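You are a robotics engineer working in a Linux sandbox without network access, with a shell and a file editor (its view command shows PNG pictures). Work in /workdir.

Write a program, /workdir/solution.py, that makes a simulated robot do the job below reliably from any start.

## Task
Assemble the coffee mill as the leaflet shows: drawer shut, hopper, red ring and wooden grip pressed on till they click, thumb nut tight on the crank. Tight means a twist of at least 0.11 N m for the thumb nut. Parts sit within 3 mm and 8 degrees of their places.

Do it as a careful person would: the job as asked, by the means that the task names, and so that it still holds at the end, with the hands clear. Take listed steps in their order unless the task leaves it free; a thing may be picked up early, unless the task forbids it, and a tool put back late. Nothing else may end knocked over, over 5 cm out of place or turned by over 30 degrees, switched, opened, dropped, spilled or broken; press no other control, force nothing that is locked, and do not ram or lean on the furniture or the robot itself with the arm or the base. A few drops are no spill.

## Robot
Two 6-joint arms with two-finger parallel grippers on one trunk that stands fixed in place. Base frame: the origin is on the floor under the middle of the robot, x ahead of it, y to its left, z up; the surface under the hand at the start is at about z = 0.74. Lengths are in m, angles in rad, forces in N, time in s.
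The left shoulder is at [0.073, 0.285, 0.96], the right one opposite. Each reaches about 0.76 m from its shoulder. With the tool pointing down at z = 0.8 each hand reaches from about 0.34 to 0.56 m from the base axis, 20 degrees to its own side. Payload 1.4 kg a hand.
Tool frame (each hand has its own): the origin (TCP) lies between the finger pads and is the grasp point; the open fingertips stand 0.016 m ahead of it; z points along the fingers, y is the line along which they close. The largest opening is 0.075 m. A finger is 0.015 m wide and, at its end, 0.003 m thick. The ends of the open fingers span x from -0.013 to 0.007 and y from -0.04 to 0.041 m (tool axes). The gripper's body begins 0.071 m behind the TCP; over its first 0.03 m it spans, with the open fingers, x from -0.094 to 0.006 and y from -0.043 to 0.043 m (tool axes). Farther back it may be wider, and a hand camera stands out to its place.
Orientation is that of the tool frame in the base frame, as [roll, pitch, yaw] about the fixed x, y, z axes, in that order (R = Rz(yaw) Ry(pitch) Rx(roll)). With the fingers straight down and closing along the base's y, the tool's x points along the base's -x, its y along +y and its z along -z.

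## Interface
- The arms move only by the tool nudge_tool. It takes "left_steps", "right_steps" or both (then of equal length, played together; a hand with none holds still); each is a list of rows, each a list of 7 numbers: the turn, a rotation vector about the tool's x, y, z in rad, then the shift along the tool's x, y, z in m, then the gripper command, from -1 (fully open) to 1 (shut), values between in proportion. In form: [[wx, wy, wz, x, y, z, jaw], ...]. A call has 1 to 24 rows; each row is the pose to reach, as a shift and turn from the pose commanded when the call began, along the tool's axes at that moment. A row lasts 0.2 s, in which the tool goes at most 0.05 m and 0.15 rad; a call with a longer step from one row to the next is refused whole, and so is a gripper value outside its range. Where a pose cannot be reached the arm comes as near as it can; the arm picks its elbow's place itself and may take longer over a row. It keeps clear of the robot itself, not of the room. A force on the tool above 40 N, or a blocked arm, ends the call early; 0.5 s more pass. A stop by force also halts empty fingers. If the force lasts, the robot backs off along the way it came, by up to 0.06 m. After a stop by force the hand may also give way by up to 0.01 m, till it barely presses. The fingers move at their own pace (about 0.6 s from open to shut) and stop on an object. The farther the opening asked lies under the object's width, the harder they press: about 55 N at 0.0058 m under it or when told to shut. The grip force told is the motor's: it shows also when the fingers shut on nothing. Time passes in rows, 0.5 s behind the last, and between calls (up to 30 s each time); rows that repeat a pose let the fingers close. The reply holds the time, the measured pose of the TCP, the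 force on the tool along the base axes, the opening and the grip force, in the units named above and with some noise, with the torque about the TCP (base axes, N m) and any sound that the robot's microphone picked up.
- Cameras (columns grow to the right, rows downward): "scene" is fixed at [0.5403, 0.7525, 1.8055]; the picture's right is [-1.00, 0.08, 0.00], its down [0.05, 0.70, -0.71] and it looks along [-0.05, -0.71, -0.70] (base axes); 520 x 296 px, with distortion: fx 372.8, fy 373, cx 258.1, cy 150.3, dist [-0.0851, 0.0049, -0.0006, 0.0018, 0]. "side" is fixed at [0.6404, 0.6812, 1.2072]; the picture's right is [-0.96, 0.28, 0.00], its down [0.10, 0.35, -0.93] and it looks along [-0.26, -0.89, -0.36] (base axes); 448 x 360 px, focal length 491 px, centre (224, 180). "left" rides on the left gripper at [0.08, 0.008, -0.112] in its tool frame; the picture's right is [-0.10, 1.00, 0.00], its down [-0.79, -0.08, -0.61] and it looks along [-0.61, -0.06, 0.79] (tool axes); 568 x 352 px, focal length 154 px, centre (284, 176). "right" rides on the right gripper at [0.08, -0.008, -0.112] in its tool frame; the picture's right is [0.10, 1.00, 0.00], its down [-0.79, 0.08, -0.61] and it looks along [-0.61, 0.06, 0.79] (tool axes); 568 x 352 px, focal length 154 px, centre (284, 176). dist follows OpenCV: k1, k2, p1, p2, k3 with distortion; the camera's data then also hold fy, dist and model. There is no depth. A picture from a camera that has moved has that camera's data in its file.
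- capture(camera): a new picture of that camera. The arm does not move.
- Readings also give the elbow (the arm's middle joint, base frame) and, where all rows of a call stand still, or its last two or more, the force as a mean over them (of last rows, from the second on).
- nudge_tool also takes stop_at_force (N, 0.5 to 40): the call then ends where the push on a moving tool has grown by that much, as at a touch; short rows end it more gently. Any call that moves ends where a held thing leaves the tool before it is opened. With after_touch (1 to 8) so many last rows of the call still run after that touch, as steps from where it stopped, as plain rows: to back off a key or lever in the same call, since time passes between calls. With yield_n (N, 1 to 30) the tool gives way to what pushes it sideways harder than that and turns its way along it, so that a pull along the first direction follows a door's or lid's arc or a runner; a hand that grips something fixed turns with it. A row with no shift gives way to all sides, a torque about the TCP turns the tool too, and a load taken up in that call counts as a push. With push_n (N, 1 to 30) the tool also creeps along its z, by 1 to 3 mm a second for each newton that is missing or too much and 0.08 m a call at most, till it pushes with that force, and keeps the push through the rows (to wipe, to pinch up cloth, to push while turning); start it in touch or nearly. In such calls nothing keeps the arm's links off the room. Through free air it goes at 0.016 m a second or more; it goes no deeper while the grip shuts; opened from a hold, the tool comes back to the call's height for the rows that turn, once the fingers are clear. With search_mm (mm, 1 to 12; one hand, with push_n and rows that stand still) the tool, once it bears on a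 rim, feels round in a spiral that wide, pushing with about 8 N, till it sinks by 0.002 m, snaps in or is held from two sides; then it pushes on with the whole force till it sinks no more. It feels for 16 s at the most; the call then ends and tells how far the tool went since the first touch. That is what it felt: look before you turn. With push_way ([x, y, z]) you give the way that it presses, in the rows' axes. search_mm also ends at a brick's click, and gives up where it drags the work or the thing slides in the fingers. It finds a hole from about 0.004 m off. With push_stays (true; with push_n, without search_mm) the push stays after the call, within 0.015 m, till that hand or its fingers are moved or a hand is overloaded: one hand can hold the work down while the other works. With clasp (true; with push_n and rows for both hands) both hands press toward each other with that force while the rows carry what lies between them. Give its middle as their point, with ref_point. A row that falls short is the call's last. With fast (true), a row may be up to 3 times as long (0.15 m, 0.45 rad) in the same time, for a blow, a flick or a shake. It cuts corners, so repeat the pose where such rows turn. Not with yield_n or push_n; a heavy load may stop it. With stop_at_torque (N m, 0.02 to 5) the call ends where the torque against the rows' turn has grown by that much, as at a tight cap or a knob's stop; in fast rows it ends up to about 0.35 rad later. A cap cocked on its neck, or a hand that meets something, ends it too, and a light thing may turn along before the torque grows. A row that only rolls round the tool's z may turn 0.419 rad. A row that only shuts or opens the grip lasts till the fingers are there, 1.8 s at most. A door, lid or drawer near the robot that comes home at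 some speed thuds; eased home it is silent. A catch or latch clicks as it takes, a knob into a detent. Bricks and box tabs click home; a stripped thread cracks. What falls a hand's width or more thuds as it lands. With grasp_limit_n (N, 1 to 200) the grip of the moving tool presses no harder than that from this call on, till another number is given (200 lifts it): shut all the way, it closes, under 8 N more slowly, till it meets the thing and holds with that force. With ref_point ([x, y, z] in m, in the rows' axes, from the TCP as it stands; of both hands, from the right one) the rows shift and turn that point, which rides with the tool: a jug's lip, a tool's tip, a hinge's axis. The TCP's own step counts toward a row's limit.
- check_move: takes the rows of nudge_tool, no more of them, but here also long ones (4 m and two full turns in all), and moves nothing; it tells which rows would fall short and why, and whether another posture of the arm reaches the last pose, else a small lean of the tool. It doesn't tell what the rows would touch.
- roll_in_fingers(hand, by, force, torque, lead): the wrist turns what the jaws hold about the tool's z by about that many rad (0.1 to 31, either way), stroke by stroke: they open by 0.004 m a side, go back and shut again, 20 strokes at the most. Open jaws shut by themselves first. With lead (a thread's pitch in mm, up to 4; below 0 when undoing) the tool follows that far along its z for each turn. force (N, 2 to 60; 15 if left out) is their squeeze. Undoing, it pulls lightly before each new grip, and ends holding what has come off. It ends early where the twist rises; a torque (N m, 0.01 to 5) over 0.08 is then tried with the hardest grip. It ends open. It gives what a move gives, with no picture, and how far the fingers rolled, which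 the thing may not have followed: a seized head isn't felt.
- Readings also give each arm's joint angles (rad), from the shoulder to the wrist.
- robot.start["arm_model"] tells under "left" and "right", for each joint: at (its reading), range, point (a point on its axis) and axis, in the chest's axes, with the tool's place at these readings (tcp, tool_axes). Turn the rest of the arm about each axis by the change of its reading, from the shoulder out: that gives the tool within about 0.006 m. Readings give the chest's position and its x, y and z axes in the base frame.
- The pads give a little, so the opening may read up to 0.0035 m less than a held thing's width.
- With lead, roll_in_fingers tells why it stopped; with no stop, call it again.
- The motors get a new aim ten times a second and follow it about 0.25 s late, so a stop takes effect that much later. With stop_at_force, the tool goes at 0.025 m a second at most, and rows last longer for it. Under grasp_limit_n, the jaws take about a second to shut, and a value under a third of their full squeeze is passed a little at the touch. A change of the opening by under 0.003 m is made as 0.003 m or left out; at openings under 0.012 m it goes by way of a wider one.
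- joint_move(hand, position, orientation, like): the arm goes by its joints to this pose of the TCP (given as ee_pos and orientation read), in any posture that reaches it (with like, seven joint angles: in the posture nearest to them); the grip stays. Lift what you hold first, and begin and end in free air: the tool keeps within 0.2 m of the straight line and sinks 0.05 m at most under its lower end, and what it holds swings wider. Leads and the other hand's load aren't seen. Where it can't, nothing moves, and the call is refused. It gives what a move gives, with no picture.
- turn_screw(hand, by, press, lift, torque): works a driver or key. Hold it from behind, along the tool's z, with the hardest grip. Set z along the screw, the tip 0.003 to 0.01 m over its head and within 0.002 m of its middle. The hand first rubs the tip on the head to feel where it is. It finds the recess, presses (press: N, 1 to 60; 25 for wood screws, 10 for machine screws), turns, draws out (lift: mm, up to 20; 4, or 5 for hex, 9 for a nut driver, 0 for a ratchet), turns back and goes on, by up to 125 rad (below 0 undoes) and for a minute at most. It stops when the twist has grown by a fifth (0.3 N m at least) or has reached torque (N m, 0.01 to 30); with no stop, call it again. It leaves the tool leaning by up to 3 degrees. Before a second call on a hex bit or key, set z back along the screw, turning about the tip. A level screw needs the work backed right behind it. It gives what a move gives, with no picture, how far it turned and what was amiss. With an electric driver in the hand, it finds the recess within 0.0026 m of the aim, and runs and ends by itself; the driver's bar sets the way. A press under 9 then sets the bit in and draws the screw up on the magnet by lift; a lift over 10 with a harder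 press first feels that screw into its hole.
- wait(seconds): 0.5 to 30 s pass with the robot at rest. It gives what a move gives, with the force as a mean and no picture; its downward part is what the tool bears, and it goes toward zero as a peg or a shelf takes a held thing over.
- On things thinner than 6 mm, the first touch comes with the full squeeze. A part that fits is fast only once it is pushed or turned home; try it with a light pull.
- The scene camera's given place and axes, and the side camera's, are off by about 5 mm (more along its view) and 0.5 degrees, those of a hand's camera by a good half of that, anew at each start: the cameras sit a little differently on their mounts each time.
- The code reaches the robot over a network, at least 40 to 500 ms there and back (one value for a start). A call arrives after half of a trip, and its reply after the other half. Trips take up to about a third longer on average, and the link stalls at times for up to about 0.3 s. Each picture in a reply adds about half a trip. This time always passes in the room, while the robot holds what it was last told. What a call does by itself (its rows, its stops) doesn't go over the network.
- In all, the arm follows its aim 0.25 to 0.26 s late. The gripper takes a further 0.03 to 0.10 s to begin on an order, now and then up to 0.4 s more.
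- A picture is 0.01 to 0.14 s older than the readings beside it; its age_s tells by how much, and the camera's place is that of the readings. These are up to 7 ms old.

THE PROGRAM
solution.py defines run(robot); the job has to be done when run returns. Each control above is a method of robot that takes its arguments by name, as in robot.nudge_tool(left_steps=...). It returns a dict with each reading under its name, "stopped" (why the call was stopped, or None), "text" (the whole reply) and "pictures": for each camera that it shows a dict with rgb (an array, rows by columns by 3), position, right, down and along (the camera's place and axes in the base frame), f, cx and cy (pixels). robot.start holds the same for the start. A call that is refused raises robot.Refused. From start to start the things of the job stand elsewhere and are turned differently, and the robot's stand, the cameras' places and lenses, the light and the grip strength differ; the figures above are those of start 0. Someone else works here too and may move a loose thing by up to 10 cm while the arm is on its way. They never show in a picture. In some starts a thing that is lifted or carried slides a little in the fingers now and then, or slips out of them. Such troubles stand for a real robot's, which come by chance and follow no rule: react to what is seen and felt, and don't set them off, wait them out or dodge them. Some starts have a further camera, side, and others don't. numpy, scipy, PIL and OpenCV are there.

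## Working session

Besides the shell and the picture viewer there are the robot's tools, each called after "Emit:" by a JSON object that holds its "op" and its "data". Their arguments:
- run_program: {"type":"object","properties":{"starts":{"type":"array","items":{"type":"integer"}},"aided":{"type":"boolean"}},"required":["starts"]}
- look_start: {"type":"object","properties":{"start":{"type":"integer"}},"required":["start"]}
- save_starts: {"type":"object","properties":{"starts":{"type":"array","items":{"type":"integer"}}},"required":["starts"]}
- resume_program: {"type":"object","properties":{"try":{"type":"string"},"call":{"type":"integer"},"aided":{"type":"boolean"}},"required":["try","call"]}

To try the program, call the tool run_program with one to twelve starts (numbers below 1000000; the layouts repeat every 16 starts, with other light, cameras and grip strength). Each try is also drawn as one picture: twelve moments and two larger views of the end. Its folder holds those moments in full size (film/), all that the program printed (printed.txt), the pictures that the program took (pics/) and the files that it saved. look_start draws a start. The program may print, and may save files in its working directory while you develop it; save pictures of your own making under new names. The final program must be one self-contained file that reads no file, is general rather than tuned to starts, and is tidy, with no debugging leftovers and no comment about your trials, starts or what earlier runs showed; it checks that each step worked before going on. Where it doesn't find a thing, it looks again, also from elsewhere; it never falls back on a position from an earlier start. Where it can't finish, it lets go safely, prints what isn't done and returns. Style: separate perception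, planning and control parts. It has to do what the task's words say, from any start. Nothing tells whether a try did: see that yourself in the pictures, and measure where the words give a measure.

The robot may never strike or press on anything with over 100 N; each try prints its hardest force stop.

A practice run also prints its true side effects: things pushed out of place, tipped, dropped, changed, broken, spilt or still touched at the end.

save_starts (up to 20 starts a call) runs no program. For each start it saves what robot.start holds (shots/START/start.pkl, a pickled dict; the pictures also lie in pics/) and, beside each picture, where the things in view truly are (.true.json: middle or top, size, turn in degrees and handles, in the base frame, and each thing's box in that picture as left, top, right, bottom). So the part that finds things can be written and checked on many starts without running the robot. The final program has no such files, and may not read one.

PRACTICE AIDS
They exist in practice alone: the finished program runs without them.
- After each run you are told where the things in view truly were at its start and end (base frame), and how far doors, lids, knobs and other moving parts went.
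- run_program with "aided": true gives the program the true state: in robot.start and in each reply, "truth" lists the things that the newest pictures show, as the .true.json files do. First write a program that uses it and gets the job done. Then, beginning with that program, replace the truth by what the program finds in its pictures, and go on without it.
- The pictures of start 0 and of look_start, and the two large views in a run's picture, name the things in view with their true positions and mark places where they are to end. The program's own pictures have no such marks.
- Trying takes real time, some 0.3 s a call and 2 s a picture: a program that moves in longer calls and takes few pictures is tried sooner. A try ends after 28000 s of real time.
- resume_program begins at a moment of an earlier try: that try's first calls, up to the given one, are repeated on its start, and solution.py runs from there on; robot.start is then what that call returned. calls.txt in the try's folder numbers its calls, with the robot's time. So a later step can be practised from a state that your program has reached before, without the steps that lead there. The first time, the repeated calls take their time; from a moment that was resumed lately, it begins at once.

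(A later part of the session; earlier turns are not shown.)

```bash
cd /workdir && cat src/a_geometry.py src/b_shapes.py
```

```text
"""Assembles the coffee mill in the leaflet's order.

Drawer, ring burr, burr shaft, hopper, red ring, crank, thumb nut, wooden grip.

Geometry    poses, the arms' kinematics, solids and the shapes of the parts
Perception  finds the parts by colour, follows them by their outlines, calibrates the arms
Planning    grasps, places, viewpoints and paths that are in reach and touch nothing
Control     moves the soft arms exactly and presses with a known force
Assembly    the steps of the job, each with its check
"""
import functools
import itertools
from collections import namedtuple

import cv2
import numpy as np
from scipy.sparse.csgraph import dijkstra
from scipy.spatial import ConvexHull
from scipy.spatial.transform import Rotation

# ======================================================================================
# Geometry: poses
# ======================================================================================

MM, DEG = 0.001, np.pi / 180
UP = np.array([0.0, 0.0, 1.0])
TABLE_Z = 0.74


def rot_axis(axis, angle):
    angle = np.asarray(angle, float)
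    i, j = (axis + 1) % 3, (axis + 2) % 3
    R = np.zeros(angle.shape + (3, 3))
    R[..., axis, axis] = 1
    R[..., i, i] = R[..., j, j] = np.cos(angle)
    R[..., j, i] = np.sin(angle)
    R[..., i, j] = -R[..., j, i]
    return R


def rot_x(angle):
    return rot_axis(0, angle)


def rot_y(angle):
    return rot_axis(1, angle)


def rot_z(angle):
    return rot_axis(2, angle)


def rot_exp(w):
    return cv2.Rodrigues(np.array(w, float))[0]


def rot_log(R):
    return Rotation.from_matrix(R).as_rotvec()


def pose(R=None, p=(0, 0, 0)):
    """One 4 x 4 pose, or a stack of them."""
    R, p = np.eye(3) if R is None else R, np.asarray(p, float)
    T = np.zeros(np.broadcast_shapes(R.shape[:-2], p.shape[:-1]) + (4, 4))
    T[..., :3, :3], T[..., :3, 3], T[..., 3, 3] = R, p, 1
    return T


def shift(p):
    return pose(None, p)


def inv(T):
    R = np.swapaxes(T[..., :3, :3], -1, -2)
    return pose(R, -(R @ T[..., :3, 3:])[..., 0])


def apply(T, points):
    """Points moved by a pose; a stack of poses gives a stack of point sets."""
    if T.ndim == 2:
        return np.asarray(points) @ T[:3, :3].T + T[:3, 3]
    return points @ np.swapaxes(T[..., :3, :3], -1, -2) + T[..., None, :3, 3]


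def twisted(T, step):
    """The pose shifted by step[:3] and turned about its own origin by step[3:]."""
    return pose(rot_exp(step[3:]) @ T[:3, :3], T[:3, 3] + step[:3])


def difference(T, start):
    """The step with which `twisted` brings `start` to `T`."""
    return np.r_[T[:3, 3] - start[:3, 3], rot_log(T[:3, :3] @ start[:3, :3].T)]


def norm(v):
    return np.sqrt((np.asarray(v) ** 2).sum(-1))


def unit(v):
    return v / (norm(v)[..., None] + 1e-12)


def wrap(angle, period=2 * np.pi):
    return (angle + period / 2) % period - period / 2


def yaw_of(T):
    return np.arctan2(T[..., 1, 0], T[..., 0, 0])


def lean_of(T):
    return np.arccos(np.clip(T[..., 2, 2], -1, 1))


def grid(*axes):
    """All combinations of the values, one flat array for each axis."""
    return [a.ravel() for a in np.meshgrid(*axes, indexing="ij")]


def batches(items, size):
    return np.array_split(items, -(-len(items) // size)) if len(items) else []


# ======================================================================================
# Geometry: the arms
# ======================================================================================

HANDS = ("left", "right")
OTHER = {"left": "right", "right": "left"}
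SIDE = {"left": -1.0, "right": 1.0}
ARM_BASE = {"left": np.array([0.06, 0.3, 0.96]), "right": np.array([0.06, -0.3, 0.96])}
SHOULDER, UPPER_ARM, FOREARM, WRIST = 0.02, 0.264, 0.25224, 0.074
FOREARM_BEND = 0.24017
WRIST_TO_TCP = np.array([0.044, 0.0, 0.1663])
TOOL_AT_ZERO = np.array([[0.0, 0, 1], [0, 1, 0], [-1, 0, 0]])
JOINT_LOW = np.array([-1.9, -0.9, FOREARM_BEND + 0.06, -1.536, 0.2, -2.059])
JOINT_HIGH = np.array([1.9, 2.059, 2.8, 1.536, 2.94, 2.059])
FULL_OPENING = 0.075


def chain(hand, q):
    """Shoulder, elbow and wrist places, and the tool pose, for one or many joint vectors."""
    s, q = SIDE[hand], np.moveaxis(q, -1, 0)
    turn, slope = rot_z(s * q[0]), q[1] + q[2] - np.pi / 2
    shoulder = ARM_BASE[hand] + SHOULDER * turn[..., 0]
    elbow = shoulder + UPPER_ARM * (turn @ rot_y(q[1]))[..., 2]
    wrist = pose(turn @ rot_y(slope + q[3]), elbow + FOREARM * (turn @ rot_y(slope - FOREARM_BEND))[..., 0])
    R = rot_z(-s * (q[4] - np.pi / 2)) @ rot_x(s * q[5]) @ TOOL_AT_ZERO
    return shoulder, elbow, wrist, wrist @ pose(R, R @ WRIST_TO_TCP + [WRIST, 0, 0])


def forward(hand, q):
    return chain(hand, q)[3]


def inverse(hand, T):
    """Joint angles for one or many tool poses; a pose too far away gives a straight elbow."""
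    s = SIDE[hand]
    w = T[..., :3, 3] - T[..., :3, :3] @ WRIST_TO_TCP - ARM_BASE[hand]
    turn = np.arctan2(w[..., 1], w[..., 0])
    M = rot_z(-turn) @ T[..., :3, :3] @ TOOL_AT_ZERO.T
    pitch = np.arctan2(-M[..., 2, 0], M[..., 0, 0])
    swing = np.arcsin(np.clip(M[..., 1, 0], -1, 1))
    roll = np.arctan2(-M[..., 1, 2], M[..., 1, 1])
    r, z = norm(w[..., :2]) - SHOULDER - WRIST * np.cos(pitch), w[..., 2] + WRIST * np.sin(pitch)
    bend = np.arccos(np.clip((r * r + z * z - UPPER_ARM ** 2 - FOREARM ** 2) / (2 * UPPER_ARM * FOREARM), -1, 1))
    lift = np.arctan2(r, z) - np.arctan2(FOREARM * np.sin(bend), UPPER_ARM + FOREARM * np.cos(bend))
    elbow = bend + FOREARM_BEND
    return np.stack([s * turn, lift, elbow, pitch - lift - elbow + np.pi / 2, np.pi / 2 - s * swing, s * roll], -1)


def joint_room(q):
    """How far the joints are from the nearest end of their ranges."""
    return np.minimum(q - JOINT_LOW, JOINT_HIGH - q).min(-1)


def jacobian(hand, q):
    T = forward(hand, q + 1e-6 * np.eye(7, 6, -1))
    return np.c_[T[1:, :3, 3] - T[0, :3, 3], rot_log(T[1:, :3, :3] @ T[0, :3, :3].T)].T * 1e6


def tool_axes(heading, tilt):
    """Fingers that lean from straight down toward `heading` and close level."""
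    return rot_z(heading) @ rot_y(np.pi / 2 - np.asarray(tilt)) @ TOOL_AT_ZERO


def bearing(hand, point):
    to = np.asarray(point)[..., :2] - ARM_BASE[hand][:2]
    return np.arctan2(to[..., 1], to[..., 0])


# ======================================================================================
# Geometry: solids (given in mm)
# ======================================================================================

TABLE, WALNUT, CHERRY, BEECH, IRON, STEEL, BRASS, RED, FINGER, ROBOT, LID = range(11)
EDGE_STEP, FEELER_STEP = 1.5 * MM, 9 * MM


def spaced(length, step=EDGE_STEP):
    count = max(1, int(round(length / step)))
    return (np.arange(count) + 0.5) / count


def bounding_ball(points):
    middle = (points.min(0) + points.max(0)) / 2
    return middle, norm(points - middle).max() + MM


class Hull:
    """The convex solid round some corners; `bevel` is the radius of its rounded edges."""

    def __init__(self, corners, material, bevel=0.0):
        self.material, self.bevel, self.round = material, bevel * MM, False
        self.corners = v = np.asarray(corners, float) * MM
        hull = ConvexHull(v)
        faces = hull.equations
        self.planes = faces[np.unique(faces.round(6) + 0.0, axis=0, return_index=True)[1]]
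        rows, self.feelers = [], list(v)
        for f, near in enumerate(hull.neighbors):
            for g in near[(near > f) & (faces[near, :3] @ faces[f, :3] < 0.99999)]:
                a, b = v[np.intersect1d(hull.simplices[f], hull.simplices[g])]
                rows += [(a + (b - a) * s, unit(b - a), faces[f, :3], faces[g, :3]) for s in spaced(norm(b - a))]
                self.feelers += [a + (b - a) * s for s in spaced(norm(b - a), FEELER_STEP)]
        self.ridges = np.array(rows).transpose(1, 0, 2)

    def edges(self, eye):
        """Points of the edges that face the eye, their tangents, and their shift by the bevel."""
        p, t, n1, n2 = self.ridges
        a, b = ((eye - p) * n1).sum(1) > 0, ((eye - p) * n2).sum(1) > 0
        out = unit(np.cross(t, eye - p))
        reach = (out * (n1 + n2)).sum(1)
        inset = -self.bevel * out * ((reach - np.sign(reach)) * (a != b))[:, None]
        return p[a | b], t[a | b], inset[a | b]

    def cast(self, eye, rays):
        slope = self.planes[:, :3] @ rays.T
        slope[slope == 0] = 1e-12
        t = -(self.planes[:, :3] @ eye + self.planes[:, 3])[:, None] / slope
        near, far = np.where(slope < 0, t, -np.inf).max(0), np.where(slope > 0, t, np.inf).min(0)
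        return np.where((near < far) & (near > 0), near, np.inf)

    def distance(self, points):
        return (self.planes[:, :3] @ points.T + self.planes[:, 3:]).max(0)


class Lathe:
    """A turned solid: a counter-clockwise profile of (radius, height), with a slot along x if asked."""

    def __init__(self, profile, material, at=(0, 0, 0), axes=None, slot=0.0):
        self.material, self.slot, self.round = material, slot * MM / 2, axes is None
        self.place = pose(axes, np.array(at) * MM)
        a = np.asarray(profile, float) * MM
        b = np.roll(a, -1, 0)
        rings = [(r * np.cos(w), r * np.sin(w), z, -np.sin(w), np.cos(w), 0)
                 for r, z in a[a[:, 0] > 0] for w in 2 * np.pi * spaced(2 * np.pi * r)]
        self.rings = np.array(rings)
        self.flanks = np.array([[*(p + (q - p) * s), *unit(q - p)]
                                for p, q in zip(a, b) if q[1] > p[1] for s in spaced(1.5 * norm(q - p))])
        bands = np.c_[a, b][(a[:, 0] > 0) | (b[:, 0] > 0)]
        level = bands[:, 1] == bands[:, 3]
        self.bands, self.discs, self.cones = (some.T[..., None] for some in (bands, bands[level], bands[~level]))
        self.corners = apply(self.place, [(r * np.cos(w), r * np.sin(w), z)
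                                          for r, z in a for w in np.arange(12 if r else 1) * np.pi / 6])
        levels = [*a, *(p + (q - p) * s for p, q in zip(a, b) if q[1] - p[1] > 2 * FEELER_STEP
                        for s in spaced(q[1] - p[1], 2 * FEELER_STEP))]
        self.feelers = apply(self.place, [(r * np.cos(w), r * np.sin(w), z) for r, z in levels
                                          for w in 2 * np.pi * spaced(2 * np.pi * r + FEELER_STEP, FEELER_STEP)])

    def edges(self, eye):
        e = (eye - self.place[:3, 3]) @ self.place[:3, :3]
        r, z, dr, dz = np.tile(self.flanks, (2, 1)).T
        cosine = (r + (e[2] - z) * dr / dz) / (norm(e[:2]) + 1e-9)
        angle = np.arctan2(e[1], e[0]) + np.repeat([1, -1], len(self.flanks)) * np.arccos(np.clip(cosine, -1, 1))
        c, s = np.cos(angle), np.sin(angle)
        rows = np.vstack([self.rings, np.c_[r * c, r * s, z, dr * c, dr * s, dz][np.abs(cosine) < 1]])
        rows = rows[np.abs(rows[:, 1]) >= self.slot]
        return apply(self.place, rows[:, :3]), rows[:, 3:] @ self.place[:3, :3].T, np.zeros((len(rows), 3))

    def cast(self, eye, rays):
        e, d = (eye - self.place[:3, 3]) @ self.place[:3, :3], rays @ self.place[:3, :3]
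        flat, cross, off = d[:, 0] ** 2 + d[:, 1] ** 2, d[:, :2] @ e[:2], e[:2] @ e[:2]
        with np.errstate(divide="ignore", invalid="ignore"):
            r0, z0, r1, _ = self.discs
            t = (z0 - e[2]) / d[:, 2]
            square = off + t * (2 * cross + t * flat)
            hits = [np.where((square - r0 ** 2) * (square - r1 ** 2) <= 0, t, -1)]
            r0, z0, r1, z1 = self.cones
            taper = (r1 - r0) / (z1 - z0)
            at_eye, rate = r0 + taper * (e[2] - z0), taper * d[:, 2]
            a, b = flat - rate ** 2, cross - at_eye * rate
            root = np.sqrt(b * b - a * (off - at_eye ** 2))
            for t in ((-b - root) / a, (-b + root) / a):
                z = e[2] + t * d[:, 2]
                hits.append(np.where((z - z0) * (z - z1) <= 0, t, -1))
        t = np.vstack(hits)
        return np.where((t > 0) & (np.abs(e[1] + t * d[:, 1]) >= self.slot), t, np.inf).min(0)

    def distance(self, points):
        p = (points - self.place[:3, 3]) @ self.place[:3, :3]
        r0, z0, r1, z1 = self.bands
        r, z, dr, dz = norm(p[:, :2]) - r0, p[:, 2] - z0, r1 - r0, z1 - z0
        s = np.clip((r * dr + z * dz) / (dr * dr + dz * dz), 0, 1)
        crossings = (((z > 0) != (z > dz)) & ((z * dr - r * dz) * dz > 0)).sum(0)
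        return np.hypot(r - s * dr, z - s * dz).min(0) * (1 - 2 * (crossings % 2))


def block(x, y, z, material, bevel=0.0):
    """A cuboid between the given ends; a single number stands for plus and minus that."""
    ends = [e if isinstance(e, tuple) else (-e, e) for e in (x, y, z)]
    return Hull(list(itertools.product(*ends)), material, bevel)


def drum(radius, z, material, at=(0, 0, 0), axes=None):
    return Lathe([(0, z[0]), (radius, z[0]), (radius, z[1]), (0, z[1])], material, at, axes)


class Shape:
    """A rigid thing made of solids."""

    def __init__(self, *solids):
        self.solids = solids
        self.balls = [bounding_ball(s.corners) for s in solids]
        self.corners = np.vstack([s.corners for s in solids])
        self.middle, self.radius = bounding_ball(self.corners)
        self.half, self.height = np.ptp(self.corners, axis=0) / 2, self.corners[:, 2].max()
        self.feelers = np.vstack([s.feelers for s in solids])

    def gap_to(self, points, limit):
        """The least distance of each of the stacked point sets, up to `limit`."""
        gap = np.full(points.shape[:-1], limit)
        near = (np.abs(points - self.middle) < self.half + limit).all(-1)
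        if near.any():
            gap[near] = np.min([s.distance(points[near]) for s in self.solids], axis=0, initial=limit)
        return gap.min(-1)


def gaps(moving, fixed, limit):
    """For each of the stacked poses of the moving shapes: the least distance to a fixed one, up to `limit`."""
    least = np.full(len(moving[0][1]), limit)
    for a, poses in moving:
        middles = apply(poses, a.middle[None])
        for b, T, *_ in fixed:
            near = np.flatnonzero((norm(middles[:, 0] - apply(T, b.middle)) < a.radius + b.radius + limit) & (least > 0))
            if len(near):
                near = near[b.gap_to(apply(inv(T), middles[near]), a.radius + limit) < a.radius + limit]
            for some in batches(near, 100):
                a_in_b = inv(T) @ poses[some]
                least[some] = np.min([least[some], b.gap_to(apply(a_in_b, a.feelers), limit),
                                      a.gap_to(apply(inv(a_in_b), b.feelers), limit)], axis=0)
    return least


def cast(bodies, eye, rays):
    """For unit rays from the eye: distance, material and list index of the nearest body."""
    depth = np.full(len(rays), np.inf)
    material, owner = np.full(len(rays), TABLE), np.full(len(rays), -1)
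    for k, (shape, T, *_) in enumerate(bodies):
        to = apply(T, shape.middle) - eye
        near = np.flatnonzero(to @ to - np.maximum(rays @ to, 0) ** 2 < shape.radius ** 2)
        if not len(near):
            continue
        e, d = (eye - T[:3, 3]) @ T[:3, :3], rays[near] @ T[:3, :3]
        for solid, (middle, radius) in zip(shape.solids, shape.balls):
            to = middle - e
            some = np.flatnonzero(to @ to - (d @ to) ** 2 < radius ** 2)
            if len(some):
                t = solid.cast(e, d[some])
                hit = t < depth[near[some]]
                index = near[some[hit]]
                depth[index], material[index], owner[index] = t[hit], solid.material, k
    return depth, material, owner


# ======================================================================================
# Geometry: the things and the hands (origin in the middle of the foot, z up)
# ======================================================================================

CRANK_HUB, CRANK_PIN = -34.4, 35.7
SHAPES = {
    "box": Shape(
        block(63.7, 63.7, (0.5, 9.8), WALNUT, 2.3),
        block((-54, -33.2), 54, (9.8, 72), CHERRY, 0.5),
        block((33.2, 54), 54, (9.8, 72), CHERRY, 0.5),
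        block(33.2, 54, (50.3, 72), CHERRY),
        block(33.2, (45, 54), (9.8, 50.3), CHERRY),
        block(58, 58, (72, 84.4), LID, 2.3),
        Lathe([(19.9, 84.4), (27.4, 84.4), (27.4, 95.9), (19.9, 95.9)], IRON, slot=11)),
    "drawer": Shape(
        block((-31.7, -28.3), (-32.8, 59.2), (0, 39.6), BEECH, 0.5),
        block((28.3, 31.7), (-32.8, 59.2), (0, 39.6), BEECH, 0.5),
        block(28.3, (55.5, 59.2), (0, 39.6), BEECH, 0.5),
        block(28.3, (-32.8, -29.4), (0, 39.6), BEECH, 0.5),
        block(28.3, (-29.4, 55.5), (0, 4.5), BEECH),
        block(38.3, (-41, -32.8), (0.3, 45.4), WALNUT, 1),
        Lathe([(0, -59.8), (7.3, -59.8), (8.6, -57.5), (8.6, -52.4), (3.7, -48.9), (3.7, -41), (0, -41)],
              BRASS, (0, 0, 24.9), rot_x(-np.pi / 2))),
    "burr": Shape(
        Lathe([(13.6, 0.5), (18.8, 0.5), (18.8, 19.9), (13.6, 19.9)], STEEL),
        Lathe([(12.5, 0.5), (13.6, 0.5), (13.6, 19.9)], IRON),
        block((-25.6, -18), 3.9, (0.5, 9.6), STEEL),
        block((18, 25.6), 3.9, (0.5, 9.6), STEEL)),
    "shaft": Shape(
        drum(3.9, (0, 19.2), STEEL),
        Lathe([(0, 19.2), (12.2, 19.2), (4.9, 46.1), (0, 46.1)], IRON),
        drum(3.9, (46.1, 99.8), STEEL),
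        block(2.6, 2.6, (99.8, 110.5), STEEL),
        Lathe([(0, 110.5), (2.2, 110.5), (2.2, 121.5), (1.5, 123.4), (0, 123.4)], STEEL)),
    "stand": Shape(block(27.3, 27.3, (0.5, 24.1), WALNUT, 2.3)),
    "hopper": Shape(
        Lathe([(0, 0.5), (30.7, 0.5), (29.6, 20.6), (45.8, 51.5), (42.6, 52.6), (14, 24), (0, 24)], BRASS),
        block(44.5, 4.6, (51.8, 56.2), IRON),
        drum(8.8, (48, 61.1), IRON)),
    "ring": Shape(Lathe([(4.3, 0.3), (14.9, 0.3), (14.9, 13), (4.3, 13)], RED)),
    "crank": Shape(
        drum(9, (0.3, 10), IRON, (CRANK_HUB, 0, 0)),
        drum(7.8, (0.3, 10), IRON, (CRANK_PIN, 0, 0)),
        block((CRANK_HUB, CRANK_PIN), 5.6, (3.7, 8.6), IRON),
        drum(2.9, (10, 23.5), STEEL, (CRANK_PIN, 0, 0))),
    "nut": Shape(Lathe([(0, 0.3), (11.8, 0.3), (11.8, 11.6), (9.9, 16.5), (5, 18.6), (0, 19)], BRASS)),
    "grip": Shape(Lathe([(0, 0.3), (10.8, 0.3), (10.8, 15.7), (14.8, 24), (13.9, 31), (6, 36.3), (0, 36)], CHERRY)),
}

# The leaflet leans back from its lower edge. Its pictures: to the right and up from the middle of that edge.
LEAFLET_SLOPE = rot_x(62 * DEG)
LEAFLET = Shape(Hull([(x, y, z) for x in (-215, 215) for y, z in ((-5, 0), (140, 272), (195, 0))], TABLE))
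LEAFLET_PICTURES = [[(-153, 220), (-52, 219), (49, 206), (149, 209)], [(-150, 122), (-50, 111), (51, 120), (157, 104)],
                    [(-176, 25), (-23, 38), (124, 49)]]

# Cross-sections of a finger: z, then x of its front and back, then y of its inside and outside.
FINGER_SECTIONS = [(16, 5.5, -3, 0.4, 3.1), (0, 5.9, -13.7, -0.4, 5.3), (-20, 7.4, -31.3, 0.8, 9.6),
                   (-42, 6.7, -48.8, 1.7, 19.8), (-58, 8.3, -76, 2.3, 24.3)]


def finger_shape(side):
    rims = [[(x, side * y, z) for x in (front, back) for y in ys] for z, front, back, *ys in FINGER_SECTIONS]
    return Shape(*[Hull(a + b, FINGER) for a, b in zip(rims, rims[1:])],
                 block((-93, 7), (side * 3, side * 24), (-70, -57), ROBOT))


FINGERS = {side: finger_shape(side) for side in (-1, 1)}
PALM = Shape(block((-96, 2), 46, (-94, -66), ROBOT), drum(33, (-200, -94), ROBOT, (-44, 0, 0)),
             block((-92, -70), 20, (-115, -94), ROBOT))
HAND_CAMERA = Shape(block((-15, 85), 14, (-134, -122), ROBOT), block((80, 109), 22, (-143, -114), ROBOT))
WRIST_MOTORS = Shape(block((-35, 108), 40, (-35, 90), ROBOT))
LIMB = Shape(drum(45, (-40, 295), ROBOT))
TRUNK = Shape(block((-100, 150), 430, (810, 900), ROBOT), drum(35, (900, 1500), ROBOT),
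              drum(55, (900, 1010), ROBOT, (60, 300, 0)), drum(55, (900, 1010), ROBOT, (60, -300, 0)))


def hand_shapes(tool, opening):
    """Both fingers, the palm and the camera, for one or many tool poses."""
    half = np.multiply.outer(opening, [0, 0.5, 0])
    return [(shape, tool @ shift(side * half)) for side, shape in FINGERS.items()] + [(PALM, tool), (HAND_CAMERA, tool)]
```

```bash
cd /workdir && cat src/c_tracking.py
```

```text
# ======================================================================================
# Perception: pictures and outlines
# ======================================================================================

Body = namedtuple("Body", "shape pose frame")
Outline = namedtuple("Outline", "points pixels normals owners inside outside")

# Colours of the materials as parts of the table's colour.
TINT = np.array([[1, 1, 1], [.40, .31, .29], [.62, .43, .27], [.75, .62, .42], [.22, .23, .26],
                 [.70, .72, .78], [.62, .48, .14], [.85, .28, .28], [.25, .25, .26], [.25, .25, .26],
                 [.40, .31, .29]])
WHITE = 180.0
STRESS_HUE = 2 * np.eye(3) - 1 / 3


def colour_code(tints):
    """Colours in a measure that is zero for the table, and in which shade counts for less than hue."""
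    return np.log((tints + 0.1) / 1.1) @ (3 * np.eye(3) - 2 / 3)


def is_bare(tints):
    code = colour_code(tints)
    return (code.mean(-1) > -0.36) & (code.std(-1) < 0.17)


def stated_pose(picture):
    axes = np.c_[picture["right"], picture["down"], picture["along"]]
    return pose(Rotation.from_matrix(axes).as_matrix(), picture["position"])


class View:
    """One picture with its lens; `pose` is the best estimate of where the camera was."""

    def __init__(self, camera, picture):
        self.camera = camera
        self.image = picture["rgb"].astype(np.float32)
        self.size = np.array(self.image.shape[1::-1])
        self.focal = np.array([picture["f"], picture.get("fy", picture["f"])])
        self.centre = np.array([picture["cx"], picture["cy"]]) - 0.5
        self.lens = picture.get("dist")
        self.pose = stated_pose(picture)
        self.robot = []
        self.image *= WHITE / self.table_colour()

    def table_colour(self):
        pixels = np.c_[tuple(grid(np.arange(0, self.size[0], 6), np.arange(0, self.size[1], 6)))]
        working = (np.abs(self.on_plane(pixels, TABLE_Z)[:, :2] - [0.47, 0]) < [0.22, 0.45]).all(1)
        colours = self.image[tuple((pixels[working] if working.sum() > 150 else pixels).T[::-1])]
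        return np.median(colours[colours.sum(1) >= 0.7 * np.percentile(colours.sum(1), 85)], axis=0) + 1

    def tints(self):
        """The colours as parts of the colour that the table has nearby."""
        table = is_bare(self.image / WHITE)[..., None].astype(np.float32)
        sums = cv2.GaussianBlur(np.dstack([self.image * table, table]), (0, 0), 20)
        return self.image / ((sums[..., :3] + 0.01 * WHITE) / (sums[..., 3:] + 0.01))

    def tints_at(self, points):
        return cv2.remap(self.tints, self.project(points).astype(np.float32), None, cv2.INTER_LINEAR, borderValue=(1, 1, 1))

    def shows(self, points, things):
        """Which of the points lie in the picture where neither the robot nor one of these things is."""
        free = self.covers(self.project(points))
        free[free] = cast(things + self.robot, self.pose[:3, 3], unit(points[free] - self.pose[:3, 3]))[2] < 0
        return free

    def on_plane(self, pixels, height):
        """Where the rays through these pixels come down to that height; far away if they don't."""
        rays, eye = self.rays(pixels), self.pose[:3, 3]
        return eye + rays * ((height - eye[2]) / np.minimum(rays[:, 2:], -0.01))

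    def bend(self, xy):
        """The lens's distortion of points on the unit plane."""
        k1, k2, p1, p2, k3 = self.lens
        x, y = xy[..., 0], xy[..., 1]
        rr = np.minimum(x * x + y * y, 1.5 * ((self.size / 2 / self.focal) ** 2).sum())
        skew = np.stack([2 * p1 * x * y + p2 * (rr + 2 * x * x), p1 * (rr + 2 * y * y) + 2 * p2 * x * y], -1)
        return xy * (rr * (k1 + rr * (k2 + rr * k3)))[..., None] + np.clip(skew, -0.05, 0.05)

    def local(self, points):
        return (points - self.pose[:3, 3]) @ self.pose[:3, :3]

    def project(self, points):
        q = self.local(points)
        xy = np.where(q[..., 2:] > 0.015, q[..., :2] / np.maximum(q[..., 2:], 0.015), 50.0)
        if self.lens is not None:
            xy = xy + self.bend(xy)
        return xy * self.focal + self.centre

    def rays(self, pixels):
        xy = seen = (pixels - self.centre) / self.focal
        for _ in range(0 if self.lens is None else 5):
            xy = seen - self.bend(xy)
        return unit(np.c_[xy, np.ones(len(xy))] @ self.pose[:3, :3].T)

    def covers(self, pixels, border=3):
        return ((pixels >= border) & (pixels <= self.size - 1 - border)).all(-1)

    def slopes(self, line):
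        """How far each outline point moves along its normal (px) with a twist of the scene."""
        q, n = self.local(line.points), line.normals * self.focal
        g = (np.c_[n, -(n * q[:, :2]).sum(1) / q[:, 2]] / q[:, 2:]) @ self.pose[:3, :3].T
        return np.c_[g, np.cross(line.points, g)]


def outline(view, bodies, wanted):
    """Where the bodies with the indices `wanted` should show a change of material."""
    eye, found = view.pose[:3, 3], [np.zeros((0, 10))]
    for k in wanted:
        shape, T, _ = bodies[k]
        if view.covers(view.project(apply(T, shape.corners))).any():
            p, t, inset = map(np.vstack, zip(*[s.edges(apply(inv(T), eye)) for s in shape.solids]))
            found.append(np.c_[apply(T, p), t @ T[:3, :3].T, inset @ T[:3, :3].T, np.full(len(p), k)])
    rows = np.vstack(found)
    rows = rows[view.covers(view.project(rows[:, :3]))]
    rows = rows[cast(bodies, eye, unit(rows[:, :3] - eye))[0] > norm(rows[:, :3] - eye) - 0.7 * MM]
    pixels = view.project(rows[:, :3])
    normals = unit(view.project(rows[:, :3] + 1e-4 * rows[:, 3:6]) - pixels)[:, ::-1] * [-1, 1]
    across = np.vstack([pixels + s * normals for s in (-1.8, -0.15, 0.15, 1.8)])
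    depth, material, _ = (a.reshape(4, -1) for a in cast(bodies, eye, view.rays(across)))
    keep = np.flatnonzero((material[1] != material[2]) & (material[0] == material[1]) & (material[2] == material[3]))
    keep = keep[np.unique((pixels[keep] // 2) @ [1, 1000], return_index=True)[1]]
    flip = (depth[1] > depth[2])[keep]
    points = rows[keep, :3] + rows[keep, 6:9]
    near, far = np.where(flip, material[2:0:-1, keep], material[1:3, keep])
    return Outline(points, view.project(points), normals[keep] * np.where(flip, -1, 1)[:, None],
                   rows[keep, 9].astype(int), near, far)


def likeness(change, inside, outside):
    """How strongly changes of colour speak for an edge between two materials; shadows may undo all but the hue."""
    expected = TINT[outside] - TINT[inside]
    tinge = expected - expected.mean(1, keepdims=True)
    plain = np.einsum("nsc,nc->ns", change @ STRESS_HUE, unit(expected @ STRESS_HUE))
    hue = 2 * np.maximum(np.einsum("nsc,nc->ns", change, unit(tinge) * (norm(tinge) > 0.12)[:, None]), 0)
    shaded = np.hypot(hue, np.minimum(np.abs(change.sum(-1)) / np.sqrt(3), 1.5 * hue))
    either_way = (outside == ROBOT) | ((inside == STEEL) & (outside == TABLE))
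    return np.where(either_way[:, None], norm(change @ STRESS_HUE), np.maximum(plain, shaded))


def find_edges(view, line, reach):
    """For each outline point: how far along its normal (px) the picture shows that edge, and how clearly."""
    steps = np.arange(-np.ceil(reach.max()) - 1, np.ceil(reach.max()) + 1.1, 0.5)
    profile = 0
    for aside in (-0.8, 0, 0.8):
        at = line.pixels + aside * line.normals[:, ::-1] * [1, -1]
        at = (at[:, None] + steps[:, None] * line.normals[:, None]).astype(np.float32)
        profile = profile + cv2.remap(view.image, at, None, cv2.INTER_CUBIC, borderMode=cv2.BORDER_REPLICATE) / 3
    score = likeness(profile[:, 2:] - profile[:, :-2], line.inside, line.outside)
    steps, mid = steps[2:-2], score[:, 1:-1]
    peaks = np.where((mid >= score[:, 2:]) & (mid > score[:, :-2]) & (np.abs(steps) <= reach[:, None]), mid, 0)
    best = (peaks * np.exp(-(steps / reach[:, None]) ** 2)).argmax(1)
    rows = np.arange(len(best))
    before, top, after = score[rows, best], peaks[rows, best], score[rows, best + 2]
    offset = steps[best] + 0.25 * (before - after) / np.minimum(before - 2 * top + after, -1e-6)
    clear = top > 5
    return np.where(clear, offset, 0), np.where(clear, top ** 2 / (top ** 2 + 20 ** 2), 0)


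# ======================================================================================
# Perception: one Kalman filter for the arms' errors, the cameras and the things
# ======================================================================================

def spread(xy, z, lean, yaw):
    """Standard deviations of a pose, from mm and degrees."""
    return np.array([xy * MM, xy * MM, z * MM, lean * DEG, lean * DEG, yaw * DEG])


PLAY = spread(0.7, 0.6, 0.17, 0.17)
EDGE_NOISE, EDGE_BIAS = 0.5, np.array([0.12, 0.12, 0.25])
WELL_SEEN, FEW_POINTS = 0.5, 14
CELL = 5 * MM
TABLE_GRID = np.stack(np.meshgrid(np.arange(0.1, 0.95, CELL), np.arange(-0.85, 0.85, CELL), TABLE_Z, indexing="ij"), -1)[:, :, 0]


def carried(R, origin):
    """Turns steps along and about the axes R, at `origin`, into twists about the base's origin."""
    x, y, z = origin
    return np.block([[R, np.array([[0, -z, y], [z, 0, -x], [-y, x, 0]]) @ R], [np.zeros((3, 3)), R]])


class Frame:
    """An uncertain pose that rides on a parent frame, or on the room."""
    size = 6

    def __init__(self, name, parent, value):
        self.name, self.parent, self.value = name, parent, value
        self.slot = None

    def parent_pose(self):
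        return np.eye(4) if self.parent is None else self.parent.pose

    @property
    def pose(self):
        return self.parent_pose() @ self.value

    def correct(self, step):
        self.value = twisted(self.value, step)

    def effect(self):
        return carried(self.parent_pose()[:3, :3], self.pose[:3, 3])


class Linkage(Frame):
    """An arm's tool pose: the read joint angles, their unknown offsets, and their sag under weight."""
    size = 10

    def __init__(self, hand, parent):
        super().__init__(hand, parent, np.array([0, 0, 0, 0, 0, 0, 0.005, 0.005, 0.05, 0.1]))
        self.q = np.zeros(6)

    def sag(self, q):
        """The lever arms of the weights that bend the second to the fifth joint."""
        shoulder, elbow, wrist, tool = chain(self.name, q)
        out, finger = rot_z(SIDE[self.name] * q[..., 0])[..., 0], tool[..., :3, 2]
        at_wrist = ((WRIST * wrist[..., :3, 0] + 0.07 * finger) * out).sum(-1)
        at_elbow = at_wrist + 1.6 * ((wrist[..., :3, 3] - elbow) * out).sum(-1)
        at_shoulder = at_elbow + 2.8 * ((elbow - shoulder) * out).sum(-1)
        sideways = 0.07 * SIDE[self.name] * (np.cross(finger, UP) * wrist[..., :3, 2]).sum(-1)
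        return np.stack([at_shoulder, at_elbow, at_wrist, sideways], -1)

    def misreading(self, q):
        return self.value[:6] + (self.sag(q) * self.value[6:]) @ np.eye(4, 6, 1)

    def mounting(self):
        return self.parent.pose @ shift(-ARM_BASE[self.name])

    def true_joints(self, q):
        return q + self.misreading(q)

    @property
    def pose(self):
        return self.mounting() @ forward(self.name, self.true_joints(self.q))

    def correct(self, step):
        self.value = self.value + step

    def effect(self):
        steps = jacobian(self.name, self.true_joints(self.q)) @ np.c_[np.eye(6), np.eye(6, 4, -1) * self.sag(self.q)]
        return carried(self.parent.pose[:3, :3], self.pose[:3, 3]) @ steps


def read_pose(reply, hand):
    return pose(Rotation.from_euler("xyz", reply[hand + "_orientation"]).as_matrix(), reply[hand + "_ee_pos"])


def limb_pose(start, end):
    z = unit(end - start)
    y = unit(np.cross(z, [0.01, 0.02, 1]))
    return pose(np.stack([np.cross(y, z), y, z], -1), start)


class World:
    """What is believed about the arms and the things, and how surely."""

    def __init__(self, start):
        self.frames, self.cov = [], np.zeros((0, 0))
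        self.links, self.tools, self.cameras, self.mounts, self.opening = {}, {}, {}, {}, {}
        for hand in HANDS:
            base = self.add(Frame("base", None, pose(rot_y(-0.015), ARM_BASE[hand])), spread(7, 5, 0.6, 0.2))
            self.links[hand] = self.add(Linkage(hand, base), [.015, .025, .025, .05, .04, .04, .01, .015, .06, .08])
            self.tools[hand] = self.add(Frame(hand, self.links[hand], np.eye(4)), PLAY)
            self.mounts[hand] = inv(read_pose(start, hand)) @ stated_pose(start["pictures"][hand])
            self.cameras[hand] = self.add(Frame("camera", self.tools[hand], self.mounts[hand]), spread(3, 3, .3, .3))
        for name, picture in start["pictures"].items():
            if name not in HANDS:
                self.cameras[name] = self.add(Frame("camera", None, stated_pose(picture)), spread(7, 7, 0.5, 0.5))
        self.things = {name: self.add(Frame(name, None, np.eye(4)), np.ones(6)) for name in SHAPES}
        self.known, self.fixtures = set(), []
        self.table = np.ones(TABLE_GRID.shape[:2], bool)
        self.take_readings(start)

    def add(self, frame, sigma):
        frame.slot = slice(len(self.cov), len(self.cov) + frame.size)
        self.frames.append(frame)
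        self.cov = np.pad(self.cov, (0, frame.size))
        self.cov[frame.slot, frame.slot] = np.diag(np.square(sigma))
        return frame

    def pose(self, name):
        return self.things[name].pose

    def tool(self, hand):
        return self.tools[hand].pose

    def put(self, name, T, sigma, parent=None):
        """Believe anew that a thing is at T, riding on `parent`; sigma is along the parent's axes."""
        frame = self.things[name]
        frame.parent = parent
        frame.value = inv(frame.parent_pose()) @ T
        self.cov[frame.slot] = self.cov[:, frame.slot] = 0
        self.known.add(name)
        self.loosen(name, sigma)

    def loosen(self, name, sigma):
        slot = self.things[name].slot
        self.cov[slot, slot] += np.diag(np.square(sigma) + 1e-12)

    def take_readings(self, reply):
        for hand in HANDS:
            self.move_joints(hand, inverse(hand, read_pose(reply, hand)))
            self.opening[hand] = reply[hand + "_grip_width"]

    def move_joints(self, hand, q):
        """The small error that the arm's model leaves over fades as the posture changes."""
        link, play = self.links[hand], self.tools[hand]
        way = np.abs(q - link.q).max()
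        kept = np.exp(-way / 0.4 - min(way / 0.06, 0.06))
        link.q = q
        play.value = twisted(np.eye(4), kept * difference(play.value, np.eye(4)))
        self.cov[play.slot] *= kept
        self.cov[:, play.slot] *= kept
        self.cov[play.slot, play.slot] += (1 - kept ** 2) * np.diag(PLAY ** 2)

    def joints_for(self, hand, T):
        """The joint readings at which the tool truly is at T (one pose or a stack)."""
        link = self.links[hand]
        q = inverse(hand, inv(link.mounting()) @ T @ inv(self.tools[hand].value))
        return q - link.misreading(q - link.misreading(q))

    def arm_shapes(self, hand, q, opening):
        """An arm's pieces from the fingers up, where they truly are for one or many joint readings."""
        link = self.links[hand]
        shoulder, elbow, wrist, tool = chain(hand, link.true_joints(q))
        pieces = hand_shapes(tool, opening) + [(WRIST_MOTORS, wrist), (LIMB, limb_pose(elbow, wrist[..., :3, 3])),
                                               (LIMB, limb_pose(shoulder, elbow))]
        return [(shape, link.mounting() @ T) for shape, T in pieces]

    def arm_bodies(self, hand):
        pieces = hand_shapes(self.tool(hand), self.opening[hand])
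        pieces += self.arm_shapes(hand, self.links[hand].q, 0)[len(pieces):]
        return [Body(shape, T, None) for shape, T in pieces]

    def robot_bodies(self, camera):
        """The robot as a camera sees it; only a hand's own fingers are followed."""
        bodies = [Body(TRUNK, np.eye(4), None)]
        for hand in HANDS:
            arm = self.arm_bodies(hand)
            bodies += [b._replace(frame=self.tools[hand]) for b in arm[:2]] + [arm[2]] if hand == camera else arm
        return bodies

    def on_table(self, points):
        """Which of the stacked point sets lie wholly over the table."""
        cells = np.clip((points - TABLE_GRID[0, 0])[..., :2] // CELL, 0, np.array(self.table.shape) - 1).astype(int)
        return self.table[cells[..., 0], cells[..., 1]].all(-1)

    def thing_bodies(self, without=()):
        return [Body(SHAPES[name], self.pose(name), self.things[name])
                for name in SHAPES if name in self.known and name not in without] + self.fixtures

    def group(self, name):
        """The thing and all that rides on it."""
        return [name] + [rider for other, frame in self.things.items() if frame.parent is self.things[name]
                         for rider in self.group(other)]

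    def motion(self, frame):
        """The twist of a frame for a step in each of the filter's unknowns."""
        S = np.zeros((6, len(self.cov)))
        while frame is not None:
            S[:, frame.slot] = frame.effect()
            frame = frame.parent
        return S

    def save(self):
        return [(f.parent, f.value) for f in self.frames], self.cov.copy(), set(self.known)

    def restore(self, saved):
        for frame, (parent, value) in zip(self.frames, saved[0]):
            frame.parent, frame.value = parent, value
        self.cov, self.known = saved[1].copy(), set(saved[2])

    def sightings(self, view, names, narrowing):
        """The edges that one picture shows near the outlines, for each followed frame."""
        view.pose = self.cameras[view.camera].pose
        bodies = self.thing_bodies() + self.robot_bodies(view.camera)
        line = outline(view, bodies, [k for k, b in enumerate(bodies) if b.frame and b.frame.name in names])
        unsure = (line.inside == ROBOT) | ((line.inside == LID) & (line.outside == CHERRY))
        line = Outline(*(a[~unsure] for a in line))
        slopes, camera = view.slopes(line), self.motion(self.cameras[view.camera])
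        groups, reach = [], np.full(len(slopes), 2.0)
        for frame in dict.fromkeys(bodies[k].frame for k in line.owners):
            own = np.isin(line.owners, [k for k, b in enumerate(bodies) if b.frame is frame])
            if own.sum() >= 5:
                S = self.motion(frame) - camera
                doubt = np.sqrt(((slopes[own] @ (S @ self.cov @ S.T)) * slopes[own]).sum(1))
                reach[own] = np.maximum(np.minimum(2.5 * doubt, 16) * narrowing, 2)
                groups.append((frame.name, own, S))
        if not groups:
            return []
        offset, clarity = find_edges(view, line, reach)
        return [Sighting(name, S, np.c_[slopes[own], line.normals[own], np.ones(own.sum())],
                         offset[own], clarity[own], reach[own], (line.inside[own] != STEEL) + 0.25)
                for name, own, S in groups]

    def fit(self, views, names):
        """Corrects the belief by the outlines of `names`; tells for each how much of it was seen in place."""
        prior, total = np.linalg.inv(self.cov), np.zeros(len(self.cov))
        for round_ in range(9):
            seen = [s for view in views for s in self.sightings(view, names, 0.65 ** round_)]
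            step = np.zeros(len(total))
            for strictness in (1, 2, 3, 3):
                H, b = prior.copy(), -prior @ total
                for sighting in seen:
                    own_H, own_b = sighting.equations(step, strictness)
                    H, b = H + own_H, b + own_b
                step = np.linalg.solve(H, b)
            for frame in self.frames:
                frame.correct(step[frame.slot])
            total += step
            if all(s.reach.max() <= 2 and np.abs(s.moved(step)).mean() < 0.25 for s in seen):
                break
        cov = np.linalg.inv(H)
        self.cov = (cov + cov.T) / 2
        counts = {}
        for sighting in seen:
            counts[sighting.name] = counts.get(sighting.name, 0) + sighting.count(step)
        return {name: hits / points for name, (hits, points) in counts.items() if points >= FEW_POINTS}

    def follow(self, views):
        """Fits all known things; those that aren't where they were are left out of the correction."""
        names, saved, matches = self.known | set(HANDS), self.save(), {}
        while True:
            matches.update(self.fit(views, names))
            missing = {name for name in names if matches.get(name, 1) < WELL_SEEN}
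            if not missing:
                break
            names -= missing
            self.restore(saved)
        for view in views:
            view.pose, view.robot = self.cameras[view.camera].pose, self.robot_bodies(view.camera)
        return matches


class Sighting(namedtuple("Sighting", "name motion slopes offset clarity reach weight")):
    """The edges found for one frame in one picture. They share a small unknown shift and swelling."""

    def moved(self, step):
        return self.slopes[:, :6] @ (self.motion @ step)

    def equations(self, step, strictness):
        miss = (self.offset - self.moved(step)) * strictness / (self.reach + 0.5)
        weighted = self.slopes.T * (self.clarity / (1 + miss ** 2) ** 2 / (EDGE_NOISE * self.reach / 2) ** 2)
        H, b = weighted @ self.slopes, weighted @ self.offset
        shared = H[:6, 6:] @ np.linalg.inv(H[6:, 6:] + np.diag(EDGE_BIAS ** -2))
        return self.motion.T @ (H[:6, :6] - shared @ H[6:, :6]) @ self.motion, self.motion.T @ (b[:6] - shared @ b[6:])

    def count(self, step):
        hit = (np.abs(self.offset - self.moved(step)) < 1) & (self.clarity > 0.15)
        return np.array([self.weight[hit].sum(), self.weight.sum()])
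```

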